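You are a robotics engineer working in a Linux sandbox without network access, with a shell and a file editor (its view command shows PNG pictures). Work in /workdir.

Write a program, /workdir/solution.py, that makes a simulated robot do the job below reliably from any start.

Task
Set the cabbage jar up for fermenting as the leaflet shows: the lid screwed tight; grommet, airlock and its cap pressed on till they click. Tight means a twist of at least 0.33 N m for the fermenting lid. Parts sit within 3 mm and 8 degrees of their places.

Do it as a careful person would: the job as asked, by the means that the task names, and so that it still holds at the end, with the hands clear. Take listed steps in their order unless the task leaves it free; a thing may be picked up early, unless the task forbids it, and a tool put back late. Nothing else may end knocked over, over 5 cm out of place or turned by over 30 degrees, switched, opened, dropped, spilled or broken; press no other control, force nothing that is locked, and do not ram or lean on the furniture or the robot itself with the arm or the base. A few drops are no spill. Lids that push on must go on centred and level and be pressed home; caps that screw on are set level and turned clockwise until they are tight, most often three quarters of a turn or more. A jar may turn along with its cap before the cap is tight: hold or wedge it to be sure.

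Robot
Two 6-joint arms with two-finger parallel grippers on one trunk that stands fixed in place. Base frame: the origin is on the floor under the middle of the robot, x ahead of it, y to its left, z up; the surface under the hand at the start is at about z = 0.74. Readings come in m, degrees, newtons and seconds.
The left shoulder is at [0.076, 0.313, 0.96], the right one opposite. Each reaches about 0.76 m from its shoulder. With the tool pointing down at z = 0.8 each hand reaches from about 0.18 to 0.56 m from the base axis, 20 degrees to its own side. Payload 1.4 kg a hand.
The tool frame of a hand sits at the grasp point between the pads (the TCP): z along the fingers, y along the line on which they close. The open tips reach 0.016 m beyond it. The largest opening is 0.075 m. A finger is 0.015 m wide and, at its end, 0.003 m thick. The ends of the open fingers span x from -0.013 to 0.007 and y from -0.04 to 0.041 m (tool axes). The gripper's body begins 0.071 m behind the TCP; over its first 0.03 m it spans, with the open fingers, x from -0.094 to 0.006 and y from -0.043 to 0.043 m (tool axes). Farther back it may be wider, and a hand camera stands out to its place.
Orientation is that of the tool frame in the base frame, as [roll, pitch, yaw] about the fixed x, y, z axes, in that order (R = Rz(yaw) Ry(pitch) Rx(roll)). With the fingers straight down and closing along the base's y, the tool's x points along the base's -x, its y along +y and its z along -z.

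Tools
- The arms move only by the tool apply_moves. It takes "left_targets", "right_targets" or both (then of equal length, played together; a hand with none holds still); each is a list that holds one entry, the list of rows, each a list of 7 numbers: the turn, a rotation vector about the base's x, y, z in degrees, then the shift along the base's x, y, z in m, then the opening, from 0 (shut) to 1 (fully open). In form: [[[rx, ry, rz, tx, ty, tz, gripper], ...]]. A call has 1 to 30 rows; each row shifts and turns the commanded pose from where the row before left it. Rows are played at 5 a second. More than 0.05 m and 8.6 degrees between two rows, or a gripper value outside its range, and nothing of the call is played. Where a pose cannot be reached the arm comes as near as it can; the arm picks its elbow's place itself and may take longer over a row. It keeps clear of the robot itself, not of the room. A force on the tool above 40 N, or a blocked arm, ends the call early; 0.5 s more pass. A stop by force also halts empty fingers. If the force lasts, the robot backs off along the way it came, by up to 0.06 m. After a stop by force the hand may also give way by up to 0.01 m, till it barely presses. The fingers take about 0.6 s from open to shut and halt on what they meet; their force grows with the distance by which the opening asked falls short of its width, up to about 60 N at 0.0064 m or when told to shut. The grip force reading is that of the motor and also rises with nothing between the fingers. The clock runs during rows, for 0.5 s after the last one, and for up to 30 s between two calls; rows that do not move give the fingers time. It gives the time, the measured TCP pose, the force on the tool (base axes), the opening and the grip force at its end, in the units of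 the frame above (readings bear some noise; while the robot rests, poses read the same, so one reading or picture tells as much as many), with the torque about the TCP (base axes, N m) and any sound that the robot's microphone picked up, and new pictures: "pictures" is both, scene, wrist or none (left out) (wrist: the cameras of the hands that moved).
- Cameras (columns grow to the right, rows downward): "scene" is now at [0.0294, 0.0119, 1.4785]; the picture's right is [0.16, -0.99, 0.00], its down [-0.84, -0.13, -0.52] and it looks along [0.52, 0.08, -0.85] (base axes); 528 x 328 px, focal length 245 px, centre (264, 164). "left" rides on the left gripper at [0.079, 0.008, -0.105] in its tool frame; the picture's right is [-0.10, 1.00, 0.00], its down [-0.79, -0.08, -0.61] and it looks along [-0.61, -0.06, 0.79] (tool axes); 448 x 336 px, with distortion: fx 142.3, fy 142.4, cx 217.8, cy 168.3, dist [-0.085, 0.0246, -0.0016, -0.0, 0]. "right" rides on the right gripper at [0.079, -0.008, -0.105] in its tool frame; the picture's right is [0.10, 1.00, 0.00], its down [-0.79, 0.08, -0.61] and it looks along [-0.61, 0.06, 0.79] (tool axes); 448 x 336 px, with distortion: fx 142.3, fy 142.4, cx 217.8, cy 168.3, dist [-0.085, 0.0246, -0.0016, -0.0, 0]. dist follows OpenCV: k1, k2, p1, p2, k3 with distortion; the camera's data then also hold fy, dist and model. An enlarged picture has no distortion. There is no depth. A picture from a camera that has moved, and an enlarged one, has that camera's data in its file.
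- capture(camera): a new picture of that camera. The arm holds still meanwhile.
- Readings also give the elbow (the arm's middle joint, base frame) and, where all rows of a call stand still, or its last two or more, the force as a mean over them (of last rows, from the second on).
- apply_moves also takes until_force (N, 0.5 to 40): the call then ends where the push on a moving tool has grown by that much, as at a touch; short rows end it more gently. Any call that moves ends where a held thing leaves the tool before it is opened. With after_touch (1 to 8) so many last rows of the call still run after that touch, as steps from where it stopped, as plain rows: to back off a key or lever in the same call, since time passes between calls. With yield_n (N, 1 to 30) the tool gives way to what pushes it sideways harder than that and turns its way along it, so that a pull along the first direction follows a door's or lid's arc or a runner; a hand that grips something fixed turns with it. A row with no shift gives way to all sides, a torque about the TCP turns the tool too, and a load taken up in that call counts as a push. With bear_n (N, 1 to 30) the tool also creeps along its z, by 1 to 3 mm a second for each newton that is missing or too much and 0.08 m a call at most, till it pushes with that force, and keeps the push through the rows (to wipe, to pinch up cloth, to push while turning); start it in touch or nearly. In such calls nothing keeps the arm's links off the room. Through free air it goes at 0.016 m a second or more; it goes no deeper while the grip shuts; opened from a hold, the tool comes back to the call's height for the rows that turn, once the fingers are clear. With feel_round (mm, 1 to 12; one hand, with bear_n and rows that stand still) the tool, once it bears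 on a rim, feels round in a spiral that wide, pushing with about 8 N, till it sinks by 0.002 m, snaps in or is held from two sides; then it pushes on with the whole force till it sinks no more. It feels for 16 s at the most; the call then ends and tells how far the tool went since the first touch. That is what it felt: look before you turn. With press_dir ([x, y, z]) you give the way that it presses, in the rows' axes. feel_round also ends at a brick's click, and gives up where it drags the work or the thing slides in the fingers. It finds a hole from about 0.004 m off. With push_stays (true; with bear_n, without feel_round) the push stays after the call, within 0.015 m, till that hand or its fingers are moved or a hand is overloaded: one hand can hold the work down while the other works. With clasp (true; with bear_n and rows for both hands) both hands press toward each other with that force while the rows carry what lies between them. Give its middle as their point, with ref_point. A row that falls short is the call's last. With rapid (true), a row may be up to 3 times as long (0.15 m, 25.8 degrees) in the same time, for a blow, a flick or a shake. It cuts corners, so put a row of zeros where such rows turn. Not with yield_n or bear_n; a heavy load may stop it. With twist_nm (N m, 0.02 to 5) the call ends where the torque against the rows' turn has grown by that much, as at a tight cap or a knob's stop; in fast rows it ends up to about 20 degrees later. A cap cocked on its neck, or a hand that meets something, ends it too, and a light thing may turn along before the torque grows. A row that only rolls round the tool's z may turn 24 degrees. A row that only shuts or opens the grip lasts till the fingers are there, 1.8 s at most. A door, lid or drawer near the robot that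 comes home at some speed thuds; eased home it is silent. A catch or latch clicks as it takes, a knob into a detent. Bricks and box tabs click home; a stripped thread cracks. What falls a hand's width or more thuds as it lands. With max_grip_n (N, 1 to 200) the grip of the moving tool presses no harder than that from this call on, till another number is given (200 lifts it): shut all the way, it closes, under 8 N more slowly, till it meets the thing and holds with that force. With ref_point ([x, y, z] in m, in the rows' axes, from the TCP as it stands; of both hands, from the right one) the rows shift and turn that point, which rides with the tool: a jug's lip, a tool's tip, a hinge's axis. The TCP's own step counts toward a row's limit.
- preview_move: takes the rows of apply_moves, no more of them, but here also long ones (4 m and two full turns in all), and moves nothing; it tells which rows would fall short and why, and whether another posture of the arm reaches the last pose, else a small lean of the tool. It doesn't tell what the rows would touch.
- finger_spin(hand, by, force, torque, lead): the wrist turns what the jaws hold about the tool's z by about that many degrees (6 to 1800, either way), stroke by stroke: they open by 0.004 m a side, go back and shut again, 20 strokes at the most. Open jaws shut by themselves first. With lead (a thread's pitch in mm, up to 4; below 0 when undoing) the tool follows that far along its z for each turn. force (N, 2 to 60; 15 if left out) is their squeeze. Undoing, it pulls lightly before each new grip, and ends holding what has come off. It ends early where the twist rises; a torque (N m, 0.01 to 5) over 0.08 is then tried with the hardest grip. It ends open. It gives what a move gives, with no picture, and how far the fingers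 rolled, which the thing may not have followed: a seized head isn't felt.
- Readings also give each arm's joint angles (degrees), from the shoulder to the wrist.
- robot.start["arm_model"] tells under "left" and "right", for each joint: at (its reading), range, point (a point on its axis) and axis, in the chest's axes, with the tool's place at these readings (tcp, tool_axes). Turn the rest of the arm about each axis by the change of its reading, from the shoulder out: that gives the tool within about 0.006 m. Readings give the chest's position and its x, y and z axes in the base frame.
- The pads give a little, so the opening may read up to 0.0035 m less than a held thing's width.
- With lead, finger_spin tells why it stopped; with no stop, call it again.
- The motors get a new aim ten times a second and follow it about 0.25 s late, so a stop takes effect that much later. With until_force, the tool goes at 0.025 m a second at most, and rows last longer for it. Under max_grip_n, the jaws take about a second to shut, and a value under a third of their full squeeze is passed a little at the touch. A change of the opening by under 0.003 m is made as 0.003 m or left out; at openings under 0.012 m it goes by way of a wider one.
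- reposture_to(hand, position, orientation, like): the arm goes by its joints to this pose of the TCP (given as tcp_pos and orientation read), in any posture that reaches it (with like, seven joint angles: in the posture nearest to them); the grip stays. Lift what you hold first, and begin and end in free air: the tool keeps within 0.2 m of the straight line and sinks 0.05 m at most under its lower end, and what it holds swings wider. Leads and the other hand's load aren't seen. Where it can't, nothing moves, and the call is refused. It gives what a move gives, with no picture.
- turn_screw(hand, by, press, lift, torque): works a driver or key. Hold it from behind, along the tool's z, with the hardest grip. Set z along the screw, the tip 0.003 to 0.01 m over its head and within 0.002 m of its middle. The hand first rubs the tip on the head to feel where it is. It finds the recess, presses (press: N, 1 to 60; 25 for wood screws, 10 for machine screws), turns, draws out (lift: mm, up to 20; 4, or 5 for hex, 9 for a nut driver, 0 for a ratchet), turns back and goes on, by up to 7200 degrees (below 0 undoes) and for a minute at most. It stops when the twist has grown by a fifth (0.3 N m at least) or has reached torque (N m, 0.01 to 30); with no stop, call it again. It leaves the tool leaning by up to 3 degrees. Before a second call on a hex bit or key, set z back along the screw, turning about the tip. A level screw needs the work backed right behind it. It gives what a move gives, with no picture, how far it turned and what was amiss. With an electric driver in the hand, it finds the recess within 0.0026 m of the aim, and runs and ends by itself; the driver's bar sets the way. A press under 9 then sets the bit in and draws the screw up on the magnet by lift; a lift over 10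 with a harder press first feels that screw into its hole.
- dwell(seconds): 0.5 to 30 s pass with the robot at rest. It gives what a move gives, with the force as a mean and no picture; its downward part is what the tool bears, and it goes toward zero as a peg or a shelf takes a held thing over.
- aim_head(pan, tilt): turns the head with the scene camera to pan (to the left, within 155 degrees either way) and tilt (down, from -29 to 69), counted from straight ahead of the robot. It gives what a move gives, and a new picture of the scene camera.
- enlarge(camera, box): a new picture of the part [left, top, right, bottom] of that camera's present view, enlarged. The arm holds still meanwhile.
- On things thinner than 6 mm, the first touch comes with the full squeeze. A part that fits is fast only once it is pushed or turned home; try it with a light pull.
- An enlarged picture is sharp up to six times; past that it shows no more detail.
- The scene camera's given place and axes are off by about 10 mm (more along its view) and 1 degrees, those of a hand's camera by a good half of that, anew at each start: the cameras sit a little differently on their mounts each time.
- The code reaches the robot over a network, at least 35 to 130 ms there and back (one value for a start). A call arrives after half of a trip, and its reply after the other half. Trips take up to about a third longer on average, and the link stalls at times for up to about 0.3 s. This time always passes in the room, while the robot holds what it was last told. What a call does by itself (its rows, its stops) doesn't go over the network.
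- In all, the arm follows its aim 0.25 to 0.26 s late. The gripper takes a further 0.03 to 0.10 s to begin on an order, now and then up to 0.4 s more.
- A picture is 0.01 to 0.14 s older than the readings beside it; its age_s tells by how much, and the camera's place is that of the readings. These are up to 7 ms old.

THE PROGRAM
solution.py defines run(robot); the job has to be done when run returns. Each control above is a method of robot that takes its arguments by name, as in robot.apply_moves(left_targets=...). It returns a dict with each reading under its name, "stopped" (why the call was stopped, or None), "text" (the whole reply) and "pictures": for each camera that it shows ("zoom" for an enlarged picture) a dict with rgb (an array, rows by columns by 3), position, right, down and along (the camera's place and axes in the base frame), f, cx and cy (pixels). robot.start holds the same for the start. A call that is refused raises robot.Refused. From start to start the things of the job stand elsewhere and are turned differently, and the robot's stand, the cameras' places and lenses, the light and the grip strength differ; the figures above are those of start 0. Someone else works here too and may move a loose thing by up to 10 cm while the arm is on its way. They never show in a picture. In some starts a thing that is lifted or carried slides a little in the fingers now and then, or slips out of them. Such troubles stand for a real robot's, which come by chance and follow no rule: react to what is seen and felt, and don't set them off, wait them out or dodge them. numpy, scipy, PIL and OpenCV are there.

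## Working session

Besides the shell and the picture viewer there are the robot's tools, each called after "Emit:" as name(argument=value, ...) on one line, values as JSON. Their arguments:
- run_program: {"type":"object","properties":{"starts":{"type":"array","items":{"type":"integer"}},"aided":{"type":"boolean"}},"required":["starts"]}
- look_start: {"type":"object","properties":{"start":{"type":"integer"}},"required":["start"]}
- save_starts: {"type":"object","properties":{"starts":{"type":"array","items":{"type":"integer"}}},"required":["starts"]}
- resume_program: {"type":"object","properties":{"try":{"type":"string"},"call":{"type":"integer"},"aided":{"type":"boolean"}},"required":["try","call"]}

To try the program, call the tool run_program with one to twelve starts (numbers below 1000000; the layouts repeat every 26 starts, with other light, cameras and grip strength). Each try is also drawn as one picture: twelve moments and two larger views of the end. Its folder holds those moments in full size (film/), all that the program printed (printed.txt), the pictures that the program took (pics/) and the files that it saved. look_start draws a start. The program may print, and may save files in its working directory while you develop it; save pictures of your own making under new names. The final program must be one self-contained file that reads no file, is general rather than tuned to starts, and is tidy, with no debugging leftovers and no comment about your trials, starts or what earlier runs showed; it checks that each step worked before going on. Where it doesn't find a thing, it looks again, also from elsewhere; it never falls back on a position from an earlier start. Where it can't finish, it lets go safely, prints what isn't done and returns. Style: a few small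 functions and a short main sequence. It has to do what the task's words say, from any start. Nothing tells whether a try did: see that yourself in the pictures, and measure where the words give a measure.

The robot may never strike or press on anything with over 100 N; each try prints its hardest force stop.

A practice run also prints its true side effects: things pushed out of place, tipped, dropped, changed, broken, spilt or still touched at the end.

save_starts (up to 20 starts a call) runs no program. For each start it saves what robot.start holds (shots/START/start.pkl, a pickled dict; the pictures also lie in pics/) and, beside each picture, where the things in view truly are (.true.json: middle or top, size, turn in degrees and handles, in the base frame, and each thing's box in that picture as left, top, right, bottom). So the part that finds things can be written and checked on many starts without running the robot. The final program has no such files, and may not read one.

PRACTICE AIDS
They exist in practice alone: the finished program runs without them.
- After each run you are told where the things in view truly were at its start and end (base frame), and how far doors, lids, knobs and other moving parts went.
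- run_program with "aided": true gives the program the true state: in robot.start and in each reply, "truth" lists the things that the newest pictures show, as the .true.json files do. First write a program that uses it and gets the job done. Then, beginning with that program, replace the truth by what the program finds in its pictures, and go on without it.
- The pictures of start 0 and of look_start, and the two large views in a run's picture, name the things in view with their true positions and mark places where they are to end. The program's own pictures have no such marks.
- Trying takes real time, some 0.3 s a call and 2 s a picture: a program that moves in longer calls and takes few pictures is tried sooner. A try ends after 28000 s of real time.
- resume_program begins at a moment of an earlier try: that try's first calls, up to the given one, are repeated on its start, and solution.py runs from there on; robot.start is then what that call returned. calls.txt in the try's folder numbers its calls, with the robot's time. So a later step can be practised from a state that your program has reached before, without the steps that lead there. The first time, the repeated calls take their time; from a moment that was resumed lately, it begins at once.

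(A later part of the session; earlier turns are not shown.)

View /workdir/pics/a.png

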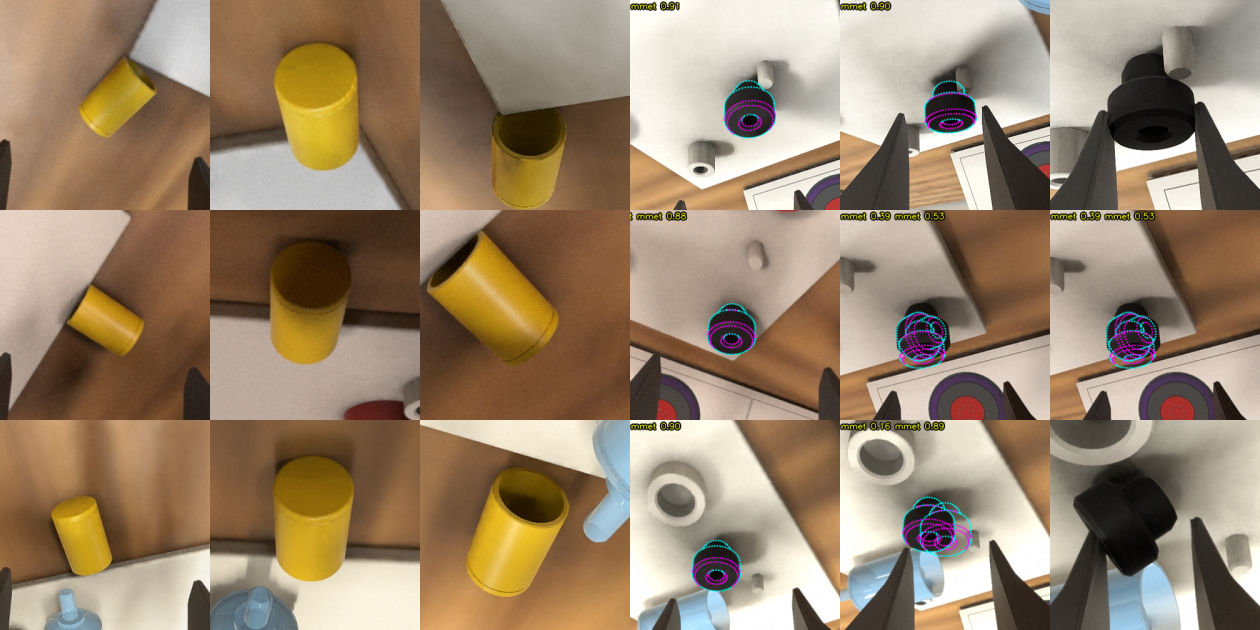

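```bash
cd /workdir && ls && wc -l geo.py parts.py vis.py arm.py bench.py plan.py job.py && cat mk.sh && cat geo.py parts.py
```

```text
arm.py
arm0.py
bench.py
dev.py
dims.py
exp
geo.py
hooks.py
job.py
kin.py
lagv.py
lg.sh
lib.py
mk.sh
off.py
parts.py
pics
plan.py
runs
sheet.py
shots
show.py
solution.py
st.sh
start0
state.py
sub.py
t1.py
t10.py
t11.py
t12.py
t13.py
t14.py
t15.py
t16.py
t17.py
t18.py
t19.py
t2.py
t20.py
t21.py
t22.py
t3.py
t4.py
t5.py
t6.py
t7.py
t8.py
t9.py
vis.py
vis0.py
  148 geo.py
   54 parts.py
  213 vis.py
  246 arm.py
  204 bench.py
  113 plan.py
  455 job.py
 1433 total
#!/bin/bash
cat geo.py parts.py vis.py arm.py bench.py plan.py job.py "$@" | grep -v -E '^from (geo|parts|vis|arm|bench|plan|job) import' | cat -s > /workdir/solution.py
"""Sets the cabbage jar up for fermenting, in the order of the leaflet."""
from contextlib import suppress
from dataclasses import dataclass
from functools import lru_cache

import cv2
import numpy as np
from numpy.linalg import inv, norm, solve
from scipy.spatial.transform import Rotation

MM = 0.001
DEG = np.pi / 180
UP = np.array([0.0, 0.0, 1.0])
TABLE = 0.74
BOARD = TABLE + 8 * MM
RANDOM = np.random.default_rng(0)


class Setback(Exception):
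    """A step did not work out and may be tried afresh."""


class Lost(Setback):
    """A thing cannot be found."""


# ---------------------------------------------------------------- geometry

def unit(v):
    return v / (norm(v, axis=-1, keepdims=True) + 1e-12)


def pose(shift=(0, 0, 0), turn=(0, 0, 0)):
    """4 x 4 poses from shifts and rotation vectors."""
    shift, turn = np.broadcast_arrays(np.array(shift, float), np.array(turn, float))
    T = np.zeros(shift.shape[:-1] + (4, 4))
    T[..., :3, :3] = Rotation.from_rotvec(np.array(turn).reshape(-1, 3)).as_matrix().reshape(T[..., :3, :3].shape)
    T[..., :3, 3], T[..., 3, 3] = shift, 1
    return T


def twist(A, B):
    """Shift and turn, in base axes, that take pose A to pose B."""
    R = B[..., :3, :3] @ A[..., :3, :3].swapaxes(-1, -2)
    turn = Rotation.from_matrix(R.reshape(-1, 3, 3)).as_rotvec().reshape(R.shape[:-1])
    return np.concatenate([B[..., :3, 3] - A[..., :3, 3], turn], -1)


def nudged(T, change):
    result = pose(turn=change[3:]) @ T
    result[:3, 3] = T[:3, 3] + change[:3]
    return result


def lever(offset):
    """Carries a twist from one point of a body to another."""
    A = np.eye(6)
    A[:3, 3:] = np.cross(offset, np.eye(3))
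    return A


def moved(T, points):
    return points @ T[..., :3, :3].swapaxes(-1, -2) + T[..., None, :3, 3]


def raised(T, height):
    return pose(UP * height) @ T


def leaning(tilt, heading):
    """Turn that leans the z axis by tilt toward heading."""
    return pose(turn=np.multiply.outer(heading, UP)) @ pose(turn=np.multiply.outer(tilt, [0, 1, 0]))


def spun_like(T, other):
    """Pose T, spun about its z axis so as to differ least from another."""
    R = T[:3, :3].T @ other[:3, :3]
    return T @ pose(turn=UP * np.arctan2(R[1, 0] - R[0, 1], R[0, 0] + R[1, 1]))


def tilt_of(T):
    return np.arccos(np.clip(T[..., 2, 2], -1, 1))


def spread(across, height, tilt):
    return np.diag([across, across, height, tilt, tilt, tilt]) ** 2


class Shape:
    """A body of revolution, from its outline as (radius, height) in mm, anticlockwise."""
    GRID, BORDER = 0.25 * MM, 120

    def __init__(self, *outline):
        self.outline = np.array(outline) * MM
        self.radius, self.height = self.outline.max(0)
        self.middle = UP * (self.height + self.outline[:, 1].min()) / 2
        along = unit(np.roll(self.outline, -1, 0) - self.outline)
        self.normals = np.c_[along[:, 1], -along[:, 0]]
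        solid = np.zeros((int(self.height / self.GRID) + 2 * self.BORDER, int(self.radius / self.GRID) + self.BORDER), np.uint8)
        cv2.fillPoly(solid, [np.round(self.outline / self.GRID + [0, self.BORDER]).astype(np.int32)], 1)
        self.field = (cv2.distanceTransform(1 - solid, cv2.DIST_L2, 5) - cv2.distanceTransform(solid, cv2.DIST_L2, 5)) * self.GRID
        angle = np.linspace(0, 2 * np.pi, 25)
        r, z = self.outline[:, :1], self.outline[:, 1:]
        self.mesh = np.stack([r * np.cos(angle), r * np.sin(angle), z + 0 * angle], -1)
        self.points = self.mesh[:, :-1:2].reshape(-1, 3)

    def distance(self, points):
        cell = np.stack([points[..., 2] / self.GRID + self.BORDER, np.hypot(points[..., 0], points[..., 1]) / self.GRID], -1)
        inside = np.clip(cell, 0, np.array(self.field.shape) - 1)
        i = (inside + 0.5).astype(int)
        return self.field[i[..., 0], i[..., 1]] + norm(cell - inside, axis=-1) * self.GRID

    def resting(self, turn, middle, floor):
        """Pose with the given turn, over the given middle, on a level floor."""
        T = pose(middle) @ turn @ pose(-self.middle)
        return raised(T, floor - moved(T, self.points)[:, 2].min())

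    def edges(self, eye, step):
        """Points, tangents and weights of the outlines and creases seen from eye."""
        reach, bearing = np.hypot(*eye[:2]), np.arctan2(eye[1], eye[0])
        rows = []
        for i, (r, z) in enumerate(self.outline):
            if r == 0:
                continue
            before, after = self.normals[i - 1], self.normals[i]
            angle = np.linspace(0, 2 * np.pi, int(max(12, 2 * np.pi * r / step)), endpoint=False)
            a, b = (n[0] * (reach * np.cos(angle - bearing) - r) + n[1] * (eye[2] - z) > 0 for n in (before, after))
            convex = before[0] * after[1] > before[1] * after[0]
            weight = np.where(a & b, 0.4 * (before @ after < 0.8), (a ^ b) & convex)
            rows.append(np.stack(np.broadcast_arrays(r, z, angle, 0, 1, 0, weight), 1)[weight > 0])
            dr, dz = self.outline[(i + 1) % len(self.outline)] - (r, z)
            graze = (r - after[1] * (eye[2] - z) / after[0]) / reach if after[0] > 0.05 else 1
            if abs(graze) < 1:
                t = np.arange(0.5, max(1, np.hypot(dr, dz) / step)) / max(1, np.hypot(dr, dz) / step)
                rows += [np.stack(np.broadcast_arrays(r + t * dr, z + t * dz, bearing + side * np.arccos(graze), dr, 0, dz, 1), 1)
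                         for side in (-1, 1)]
        r, z, angle, dr, around, dz, weight = np.vstack(rows).T
        cos, sin = np.cos(angle), np.sin(angle)
        points = np.c_[r * cos, r * sin, z]
        tangents = unit(np.c_[dr * cos - around * sin, dr * sin + around * cos, dz])
        seen = ~self.hides(points, eye)
        return points[seen], tangents[seen], weight[seen]

    def hides(self, points, eye):
        """Which points this shape hides from eye."""
        run = 0.8 * MM + 2 * np.hypot(self.radius, self.height / 2) * np.linspace(0, 1, 60)[:, None] ** 1.5
        return self.distance(points[:, None] + run * unit(eye - points)[:, None]).min(1) < -0.4 * MM

from geo import *

# ---------------------------------------------------------------- the things of the job

@dataclass(eq=False)
class Thing:
    """A part: its look, how it is gripped, where it belongs (lengths in mm) and what is known of its pose."""
    name: str
    shape: Shape
    colour: tuple = None      # palest and deepest (red, blue) against the table's, tolerance, least and most brightness
    grip: tuple = None        # height of the pinch on its axis, width there, reach of the tips beyond, squeeze in N
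    base: "Thing" = None      # what it goes onto
    seat: float = 0           # height of its foot over that of its base when it is home
    entry: float = 0          # that height where the two first meet
    release: float = 0        # that height where the fingers let go
    tilt: float = 0           # lean of the hand, in degrees, that suits the fitting best
    fussy: float = 1          # how much that lean matters
    lies: bool = False        # whether it can rest on its side
    contrast: float = 0.018   # least slope of brightness or colour that counts as one of its edges
    aside: float = 0          # distance of the pinch from its axis
    weight: float = 0         # in N
    proud: float = 0          # how far it rests over its seat till it is fastened
    leeway: float = 6         # how far from the axis it may seem to be and yet count as seated
    core: Shape = None        # what shows the colour, if not the whole shape
    pose: np.ndarray = None
    home: bool = False

    @property
    def rest(self):
        return self.seat + self.proud


JAR = Thing("jar", Shape((0, 0), (47.5, 0), (47.5, 13), (46, 14), (46, 98), (43.7, 104.7), (39.6, 111.3), (36, 116), (31.2, 120.5), (31.2, 122.7),
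                         (33.3, 123.8), (33.3, 126), (31.2, 127), (31.2, 142), (29, 142), (29, 119), (44.3, 103), (44.3, 100), (0, 100)),
            ((0.1, 0.32), (0.42, 0.52), 0.17, -1.6, 0.4), (131, 65, 8, 60), tilt=10, weight=9, leeway=30, core=Shape((0, 78), (44, 78), (44, 100), (0, 100)))
DISC = Thing("press disc", Shape((0, 0), (27.5, 0), (27.5, 2.9), (4.9, 2.9), (4.9, 36.5), (3.5, 39.2), (0, 39.2)),
             ((-0.42, 0.08), (-0.95, -0.18), 0.17, -1.5, 0.6), (33, 9.7, 6, 25), JAR, 100, 142, 100, 15, contrast=0.014, leeway=2.2)
WEIGHT = Thing("weight", Shape((5.4, 0), (24.5, 0), (25.3, 1), (25.3, 14), (23.6, 16.2), (12.8, 16.2), (12.8, 31.3), (11.4, 33), (5.4, 33)),
               ((-0.135, 0.11), (-0.1, 0.04), 0.055, -1, 0.7), (28, 25.6, 5, 35), JAR, 103, 139, 103, 15, contrast=0.014, weight=0.8, leeway=2.2)
RING = Thing("sealing ring", Shape((25.8, 0), (27.7, 0), (28.2, 4.9), (32.45, 4.9), (32.45, 7.3), (25.8, 7.3)),
             ((0.43, 0.06), (0.7, -0.13), 0.14, -1.3, 0.6), (6, 6.6, 4.5, 10), JAR, 137.2, 142, 137.2, 10, contrast=0.03, aside=29.1, leeway=2.7)
LID = Thing("lid", Shape((34, 0), (37.35, 0), (37.35, 18), (20, 18.5), (20, 35.3), (9.3, 35.3), (9.3, 15), (34, 15)),
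            ((-0.25, 0.28), (-0.2, 0.22), 0.1, -1.3, 0), (28, 40, 5, 40), JAR, 128.3, 144.4, 135, 5, weight=0.5, proud=6.7, leeway=20)
GROMMET = Thing("grommet", Shape((4.5, 0), (7.3, 0), (8.8, 2.6), (8.8, 9.8), (12.2, 9.8), (13.7, 11.4), (13.7, 20.2), (12.3, 21.9), (6, 21.9), (4.5, 20.3)),
                ((-0.2, 0.26), (-0.1, 0.15), 0.15, -3, -0.6), (17, 26.4, 5, 6), LID, 25.7, 35.3, 27.5, 0, 0.5, True, proud=1.5)
BODY = Thing("airlock body", Shape((0, 0), (3.3, 0), (4.4, 1.6), (4.4, 18.1), (8, 18.1), (8, 20.9), (18.1, 27.3), (18.1, 84), (16.5, 84), (16.5, 31), (0, 31)),
             ((-0.34, 0.33), (-0.54, 0.46), 0.09, -0.6, 1), (55, 36, 9, 20), GROMMET, 3.8, 22, 5.5, 55, 0.5, True,
             proud=1.7, core=Shape((0, 24), (18, 27), (18, 84), (0, 84)))
FLOAT = Thing("airlock float", Shape((10.4, 0), (12.15, 0), (12.15, 36), (0, 36), (0, 33.5), (10.4, 33.5)),
              ((-0.06, -0.45), (0.03, -1.6), 0.25, -1.5, 0.8), (31, 24, 4, 10), BODY, 43, 84, 60, 10, 0.2, True, 0.06, leeway=2.2)
CAP = Thing("airlock cap", Shape((18.5, 0), (20.4, 0), (20.4, 15.8), (0, 15.8), (0, 13), (18.5, 13)),
            ((0.35, 0.19), (1.15, 0.08), 0.15, -1.6, 0.5), (9.5, 41, 5, 15), BODY, 72, 84, 76, 0, 0.5, contrast=0.03, proud=3)
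THINGS = [JAR, DISC, WEIGHT, RING, LID, GROMMET, BODY, FLOAT, CAP]
MARKS = {DISC: [JAR], WEIGHT: [JAR], RING: [JAR], LID: [JAR, RING], GROMMET: [LID], BODY: [LID, GROMMET], FLOAT: [LID, BODY], CAP: [LID, BODY]}
```

```bash
cd /workdir && cat job.py
```

```text
from geo import *
from parts import *
from vis import *
from arm import *
from bench import *
from plan import *

# ---------------------------------------------------------------- looking

def park(bench, arm):
    T = pose((0.25, 0.42 * arm.sense, 0.87), UP * 25 * DEG * arm.sense) @ DOWN
    if norm(twist(arm.tool(), T)[:3]) > 0.04:
        travel(bench, arm, T)


def reach(bench, arm, T, gap):
    """Brings an open hand to a pose, with the other out of its way."""
    park(bench, bench.arms[arm is bench.arms[0]])
    arm.opening = gap
    travel(bench, arm, T)


def fingertip(view, tip, knuckle):
    """The pixel of a finger's very end, which stands out dark before the table."""
    pixel = view.pixels(tip)
    way, corner = unit(pixel - view.pixels(knuckle)), np.maximum(pixel.astype(int) - 45, 0)
    patch = view.rgb[corner[1]:corner[1] + 90, corner[0]:corner[0] + 90] @ np.float32([1, 0, -0.5])
    patch = cv2.resize(cv2.GaussianBlur(patch, (0, 0), 0.8), None, fx=4, fy=4).clip(0, 255).astype(np.uint8)
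    _, labels = cv2.connectedComponents(cv2.threshold(patch, 0, 1, cv2.THRESH_BINARY_INV | cv2.THRESH_OTSU)[1])
    finger = np.argwhere(labels == np.bincount(labels[-1], labels[-1] > 0).argmax())[:, ::-1] / 4 - 0.375 + corner
    return finger[finger @ way > (finger @ way).max() - 3].mean(0) + 1.5 * way


def calibrate(bench, arm):
    """Finds where a hand's camera sits from the fingertips that it sees, and how the table looks to it."""
    A, b = [], []
    for gap in (0.03, FULL_GAP):
        arm.fingers(gap)
        view = bench.look(arm, arm.tool()[:3, 3], 0.1)
        arm.wood, view.camera = np.median(chroma(view.rgb)[:80], (0, 1))[:2] * 0.89, arm.mount
        for side in (-1, 1):
            tip = np.array([5 * MM, side * (arm.gap / 2 + 1.1 * MM), TIP])
            ray = view.ray(fingertip(view, tip, tip + np.array([0, 2 * side, -10]) * MM))
            A.append(np.eye(3) - np.outer(ray, ray))
            b.append(A[-1] @ (tip - arm.mount[:3, 3]))
    shift, residue = np.linalg.lstsq(np.vstack(A), np.hstack(b), rcond=None)[:2]
    if residue[0] < (2 * MM) ** 2:
        arm.mount = pose(shift) @ arm.mount


def spot_things(bench, eye, points, size):
    """Looks at points of the table for the jar and the loose things; gives those that it finds."""
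    views = [bench.look(eye, np.r_[point, BOARD], size) for point in points]
    found = [JAR] if eye is bench.head and bench.find(eye, views, JAR) else []
    for view in views if JAR.pose is not None else []:
        view.hide(view.silhouette(JAR.shape, JAR.pose))
        for thing in THINGS[1:]:
            if thing.base.home:
                view.hide(view.silhouette(thing.shape, seat_pose(thing, thing.seat)))
    return found + [thing for thing in THINGS[eye is bench.head:] if not thing.home and bench.find(eye, views, thing)]


def survey(bench):
    """Looks over the table with the head's camera."""
    for arm in bench.arms:
        park(bench, arm)
    bench.map_fittings()
    return spot_things(bench, bench.head, [(x, y) for x in (0.5, 0.28) for y in (0.33, 0.06, -0.21)], 0.33)


def look_down(bench, point, axis=UP, distance=0.07):
    """Brings the hand that has the best view along an axis over a point."""
    holds = pose(turn=np.outer(-TILTS[:6], (0, 1, 0))) @ DOWN @ pose(UP * -distance)
    arm, T = best_pose(bench, None, pose(point), holds, FULL_GAP, 0,
                       lambda arm, T: 12 - 12 * abs(unit((T @ arm.mount)[..., :3, 3] - point) @ axis))
    reach(bench, arm, T, FULL_GAP)
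    return arm


def scour(bench, thing):
    """Looks over the table for a thing with the hands' cameras."""
    for x, y in ((0.47, 0.27), (0.5, 0.06), (0.47, -0.15), (0.28, -0.2), (0.28, 0.2)):
        arm = look_down(bench, np.array([x, y, BOARD]), distance=0.16)
        if thing in spot_things(bench, arm, np.array([x, y]) + block((-0.07, 0.07), (-0.08, 0.08), 0)[:, :2], 0.2):
            return True


def inspect(bench, thing):
    """Looks at a thing from close by, and at what it sits on; tells whether it is there."""
    middle = middle_of(thing) + UP * 0.06 * (thing is JAR)
    arm = look_down(bench, middle, thing.pose[:3, 2] if tilt_of(thing.pose) < 30 * DEG else unit(UP + thing.pose[:3, 2] * 0.4))
    view = bench.look(arm, middle, 0.11 + 0.6 * thing.shape.height)
    if not bench.find(arm, [view], thing):
        return False
    if on_jar(thing):
        view.hide(view.silhouette(thing.shape, thing.pose))
        for mark in MARKS[thing]:
            bench.track(arm, view, mark)
    return True


def locate(bench, thing):
    """Finds a thing: where it was put, on the table, on the jar, or else by looking all over."""
    if on_jar(thing) and inspect(bench, thing):
        return
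    if on_jar(thing):
        thing.pose = None
    if thing in survey(bench) and inspect(bench, thing):
        return
    if JAR.home:
        bench.believe(thing, seat_pose(thing, thing.rest), spread(4 * MM, 4 * MM, 6 * DEG))
        if inspect(bench, thing):
            return
    thing.pose = None
    if not (scour(bench, thing) and inspect(bench, thing)):
        raise Lost(f"the {thing.name} is nowhere to be seen")


def watch(bench, arm, thing):
    """Looks at a thing that lies before the fingers."""
    before = thing.pose
    view = bench.look(arm, middle_of(thing) + UP * 0.04 * (thing is JAR), 0.1 + 0.5 * thing.shape.height)
    if not bench.find(arm, [view], thing) or norm(thing.pose[:3, 2] - before[:3, 2]) > 0.3 or norm(twist(before, thing.pose)[:3]) > 0.025:
        raise Setback(f"the {thing.name} is not where it was")


def sight(bench, arm, marks=()):
    """Looks at how a thing sits in the fingers, and at the marks below it; gives the marks that it finds."""
    thing, T = arm.held, arm.held_pose()
    view = bench.look(arm, T[:3, 3] - UP * 0.015 if marks else moved(T, thing.shape.middle[None])[0], 0.14)
    A = lever(T[:3, 3] - arm.tool()[:3, 3]) @ np.kron(np.eye(2), arm.tool()[:3, :3])
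    found = max((fit(view, thing, T, A @ np.diag(slide ** 2) @ A.T) for slide in SLIDES), key=lambda found: found.evidence)
    if found.quality < CLEAR_FIT or abs(arm.gap - arm.grip_gap) > 3 * MM:
        raise Setback(f"the {thing.name} has slipped")
    arm.in_hand = inv(arm.tool()) @ found.pose
    view.hide(view.silhouette(thing.shape, found.pose))
    return [mark for mark in marks if bench.track(arm, view, mark)]


# ---------------------------------------------------------------- picking and placing

LOOSE_FITS = DISC, WEIGHT, FLOAT
SLIDES = np.array([(2, 2, 2, 4, 5, 4), (5, 2, 5, 5, 15, 5)]) * np.repeat([MM, DEG], 3)


def approach(bench, arm, thing, T, gap):
    """Brings the fingers to tool pose T at a thing, homing in on it by sight."""
    def aim():
        return spun_like(thing.pose, start) @ inv(start) @ T

    start = thing.pose
    reach(bench, arm, raised(T, HOVER), max(gap, 0.055))
    watch(bench, arm, thing)
    arm.opening = gap
    arm.line(raised(aim(), 18 * MM))
    watch(bench, arm, thing)
    arm.line(aim(), 0.006)
    arm.settle(aim(), 1 * MM)


def grasp(bench, arm, thing, T):
    approach(bench, arm, thing, T, open_gap(thing))
    arm.fingers(0, thing.grip[3])
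    if abs(arm.gap - (thing.grip[1] - 2) * MM) > 4 * MM:
        raise Setback(f"the fingers missed the {thing.name}")
    arm.held, arm.in_hand, arm.grip_gap = thing, inv(arm.tool()) @ thing.pose, arm.gap
    arm.in_hand[1, 3] -= moved(arm.in_hand, UP[None] * thing.grip[0] * MM)[0, 1] + thing.aside * MM


def let_go(bench, arm):
    """Opens the fingers a little and draws them up and away."""
    thing, T = arm.held, arm.held_pose()
    if thing is JAR:
        bench.stand_jar(T, 5 * MM)
    else:
        bench.believe(thing, T, spread(3 * MM, 3 * MM, 4 * DEG))
    arm.held = None
    arm.reset()
    arm.fingers(min(FULL_GAP, (thing.grip[1] + 7) * MM))
    arm.rise(HOVER)


def holding_at(arm, where):
    """The tool pose that has the held thing at a pose, spun as it is now."""
    return spun_like(where, arm.held_pose()) @ inv(arm.in_hand)


def carry(bench, arm, places, rise):
    """Carries the held thing to rise above the handiest of some poses, and gives that pose."""
    rated = [rate(bench, arm, arm.held, where, inv(arm.in_hand)[None], arm.gap + 6 * MM, rise) for where in places]
    (cost, T), where = min(zip(rated, places), key=lambda pair: pair[0][0].min())
    if cost.min() > HOPELESS:
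        raise Setback(f"the {arm.held.name} sits badly in the fingers")
    travel(bench, arm, raised(T[cost.argmin(), 0], rise))
    return where


def set_down(bench, arm, places):
    where = carry(bench, arm, places, 30 * MM)
    arm.line(holding_at(arm, where), 0.006)
    arm.line(holding_at(arm, raised(where, -3 * MM)), push=arm.held.weight + 2, rest=2)
    let_go(bench, arm)


def bring_to_jar(bench, arm):
    """Carries the held thing to well over its seat, following the jar if that stands elsewhere."""
    thing = arm.held
    for _ in range(3):
        carry(bench, arm, [seat_pose(thing, thing.release)], (thing.entry - thing.release + 30) * MM)
        bench.loosen(JAR, spread(1.5 * MM, 0, 0))
        if sight(bench, arm, MARKS[thing]):
            return
        view = bench.look(arm, middle_of(JAR), 0.4)
        view.hide(view.silhouette(thing.shape, arm.held_pose()))
        bench.find(arm, [view], JAR)
    raise Setback("the jar is not where it was")


def line_up(bench, arm):
    """Brings the held thing, by sight, to just over its seat."""
    hold_over_seat(arm, arm.held.entry - 2, 14, 2 * MM)
    for tolerance in (1 * MM, 0.5 * MM):
        sight(bench, arm, MARKS[arm.held])
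        hold_over_seat(arm, arm.held.entry - 2, 7, tolerance)


def height_of(arm):
    """How many mm the foot of the held thing is over that of its base."""
    return (inv(arm.held.base.pose) @ arm.held_pose())[2, 3] / MM


def hold_over_seat(arm, height, drop, tolerance):
    """Holds a thing so that lowering it by drop will bring it onto its seat's axis at a height, both in mm."""
    q, _ = arm.joints(holding_at(arm, seat_pose(arm.held, height)), arm.q)
    T = arm.tool(arm.hinged(q, -drop * MM))
    if abs(twist(arm.tool(), T)[2]) > 3 * MM:
        arm.line(T, 0.006)
    arm.settle(T, tolerance, arm.in_hand[:3, 3])


def insert(bench, arm):
    """Starts the held thing into or onto its base, feeling round where it catches on a rim."""
    thing = arm.held
    started = max(thing.release, thing.entry - 10)
    arm.lower((height_of(arm) - started) * MM)
    if height_of(arm) > (thing.entry + started) / 2 + 1:
        arm.bear(4, feel_round=5)
    if thing in LOOSE_FITS:
        hold_over_seat(arm, thing.release, 6, 2 * MM)
        view = bench.look(arm, arm.held_pose()[:3, 3], 0.16)
        view.hide(view.silhouette(thing.shape, arm.held_pose()))
        for mark in MARKS[thing]:
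            bench.track(arm, view, mark)
    else:
        sight(bench, arm)
        if tilt_of(arm.held_pose()) > 11 * DEG:
            raise Setback(f"the {thing.name} goes in askew")


def put_on_seat(bench, arm):
    thing = arm.held
    if thing in LOOSE_FITS:
        hold_over_seat(arm, thing.release, 0 if thing is FLOAT else 4, 0.5 * MM)
    if thing is not FLOAT:
        arm.lower((height_of(arm) - thing.release + 1) * MM)
    if height_of(arm) > thing.release + 7:
        raise Setback(f"the {thing.name} does not go in")
    let_go(bench, arm)
    bench.believe(thing, seat_pose(thing, thing.rest), spread(3 * MM, 1 * MM, 2 * DEG))


def place(bench, thing):
    """Takes a thing to its seat, or to a spare spot if it has to be taken another way."""
    arm, T, spare = route(bench, thing)
    grasp(bench, arm, thing, T)
    if thing in LOOSE_FITS and off_seat(thing, thing.pose) < 12:
        return put_on_seat(bench, arm)
    arm.rise(HOVER + 15 * MM * on_jar(thing))
    if thing is JAR:
        return set_down(bench, arm, [pose(WORK_SPOT)])
    sight(bench, arm)
    if spare is not None:
        return set_down(bench, arm, [spare])
    bring_to_jar(bench, arm)
    line_up(bench, arm)
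    insert(bench, arm)
    put_on_seat(bench, arm)


def hover_over_top(bench, thing, gap):
    """Brings the fingertips of one hand to just over a thing's top."""
    holds = pose(UP * (thing.shape.height + 3 * MM)) @ pose(turn=np.outer(-TILTS[:5], (0, 1, 0))) @ DOWN @ pose(UP * -TIP)
    arm, T = best_pose(bench, None, thing.pose, holds, gap, HOVER, lambda arm, T: TILTS[:5] / (15 * DEG))
    approach(bench, arm, thing, T, gap)
    return arm


def centre_float(bench):
    """Slides the float, which is out of the fingers' grasp in the airlock, to the middle with their tips."""
    arm = hover_over_top(bench, FLOAT, 0)
    T, seat = raised(arm.tool(), -5 * MM), seat_pose(FLOAT, FLOAT.seat)
    arm.line(T, 0.002, push=1, rest=1)
    arm.drag((seat - FLOAT.pose)[:3, 3] * (1, 1, 0))
    arm.reset()
    arm.rise(HOVER)
    bench.believe(FLOAT, seat, spread(3 * MM, 1 * MM, 2 * DEG))


def off_seat(thing, T, tilt=0):
    """How many mm a thing at pose T is from its seat's axis; infinite unless it sits level and at the right height."""
    x, y, z = (inv(seat_pose(thing, 0)) @ T)[:3, 3] / MM
    return np.hypot(x, y) if thing.seat - 8 < z < thing.rest + 4 and tilt_of(T) < max(tilt, 1.7 * MM / thing.shape.radius) else np.inf


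# ---------------------------------------------------------------- fastening

TIGHT = 0.65


def grip_lid(bench, roll):
    """Grips the lid hard from straight above, with the wrist rolled about so far."""
    arm, T = best_pose(bench, LID, pose(LID.pose[:3, 3]), grips(LID)[:1], open_gap(LID), HOVER,
                       lambda arm, T: 20 * abs(arm.sense * arm.joints(T)[0][..., 5] - roll))
    grasp(bench, arm, LID, T)
    arm.fingers(0, 60)
    return arm


def turn_lid(arm, start, angles, press, **options):
    """Turns the held lid clockwise through angles, counted from tool pose start, and bears on it."""
    axis = pose((start @ arm.in_hand)[:3, 3])
    path = arm.joints(axis @ pose(turn=np.outer(angles, -UP)) @ inv(axis) @ start, arm.q)[0]
    arm.follow(path, push=press, **options)


def run_down(arm):
    """One stroke of the wrist; tells whether the lid met its stop."""
    turn_lid(arm, arm.tool(), [0], 12, rest=2)
    while (roll := arm.sense * arm.q[5]) > -75 * DEG:
        try:
            turn_lid(arm, arm.tool(), np.linspace(0, min(60 * DEG, roll + 95 * DEG), 13)[1:], 12, twist_nm=0.3)
        except Setback as stop:
            if "torque" in str(stop):
                return True
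            raise
    return False


def tighten(arm):
    """Twists the lid in short steps, pressing the jar onto the table; tells whether it took the twist."""
    start = arm.tool()
    turn_lid(arm, start, [0], 28, rest=2)
    for _ in range(6):
        turn_lid(arm, start, [7 * DEG - twist(start, arm.tool())[5]], 28, rest=2)
        if arm.reply[arm.side + "_wrist_torque"][2] > TIGHT:
            return True
    return False


def screw_down(bench):
    """Screws the lid on, stroke by stroke, till it takes the twist that is asked, with some to spare."""
    at_stop = False
    for _ in range(14):
        arm = grip_lid(bench, (15 if at_stop else 90) * DEG)
        tight, at_stop = (tighten(arm), False) if at_stop else (False, run_down(arm))
        let_go(bench, arm)
        bench.stand_jar(LID.pose, 5 * MM)
        if tight:
            return
    raise Setback("the lid does not get tight")


def press_home(bench, thing):
    """Presses a thing down till it clicks: a solid top with the fingertips, the airlock body in a firm grip."""
    if thing is BODY:
        arm, T = best_pose(bench, BODY, BODY.pose, grips(BODY)[:5], open_gap(BODY), HOVER, lambda arm, T: TILTS[:5] / (15 * DEG))
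        grasp(bench, arm, BODY, T)
        arm.fingers(0, 60)
    else:
        arm = hover_over_top(bench, thing, 15 * MM)
    T = raised(arm.tool(), (thing.seat - thing.rest - 4) * MM)
    for force in range(2, 70, 9):
        if not arm.clicked and arm.reply[arm.side + "_contact_force"][2] < 32:
            arm.line(T, 0.003, push=force, rest=2)
    if arm.held:
        let_go(bench, arm)
    else:
        arm.rise(HOVER)
    if not arm.clicked:
        raise Setback(f"the {thing.name} does not click")


def fasten(bench, thing):
    if thing is LID:
        screw_down(bench)
    elif thing in (GROMMET, BODY, CAP) and not any(arm.clicked for arm in bench.arms):
        press_home(bench, thing)


# ---------------------------------------------------------------- the job

def free_hand(bench, arm):
    """Leaves what a hand holds on its seat or on free table, and lifts the hand clear."""
    thing = arm.held
    if thing and abs(arm.gap - arm.grip_gap) > 6 * MM:
        arm.held = thing.pose = None
    elif thing and off_seat(thing, arm.held_pose(), 11 * DEG) < 20:
        return let_go(bench, arm)
    elif thing:
        arm.rise(HOVER)
        return set_down(bench, arm, spare_poses(bench, arm, thing) + [thing.pose] * (not on_jar(thing)))
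    arm.fingers(min(FULL_GAP, arm.gap + 8 * MM))
    if bench.crowding(arm.tool(), hand_points(arm.gap), 20 * MM, {}) > 0:
        arm.rise(HOVER)


def assemble(bench, thing):
    """Gets one thing home, trying afresh after a setback; tells whether it worked."""
    for arm in bench.arms:
        arm.clicked = False
    misses = 0
    for attempt in range(12):
        try:
            for arm in bench.arms:
                free_hand(bench, arm)
            locate(bench, thing)
            if off_seat(thing, thing.pose) < thing.leeway + attempt / 16:
                fasten(bench, thing)
                thing.home = True
                restack()
                return True
            if thing is FLOAT and off_seat(thing, thing.pose) < 12:
                centre_float(bench)
            else:
                place(bench, thing)
        except (Setback, bench.robot.Refused) as setback:
            print(f"{thing.name}: {setback}")
            if (misses := misses + isinstance(setback, Lost)) > 1:
                break
    return False


def run(robot):
    bench = Bench(robot)
    for arm in bench.arms:
        park(bench, arm)
        calibrate(bench, arm)
    for thing in THINGS:
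        if not assemble(bench, thing):
            print("Not done:", ", ".join(thing.name for thing in THINGS if not thing.home))
            break
    for step in (free_hand, park):
        for arm in bench.arms:
            with suppress(Setback, robot.Refused):
                step(bench, arm)
```

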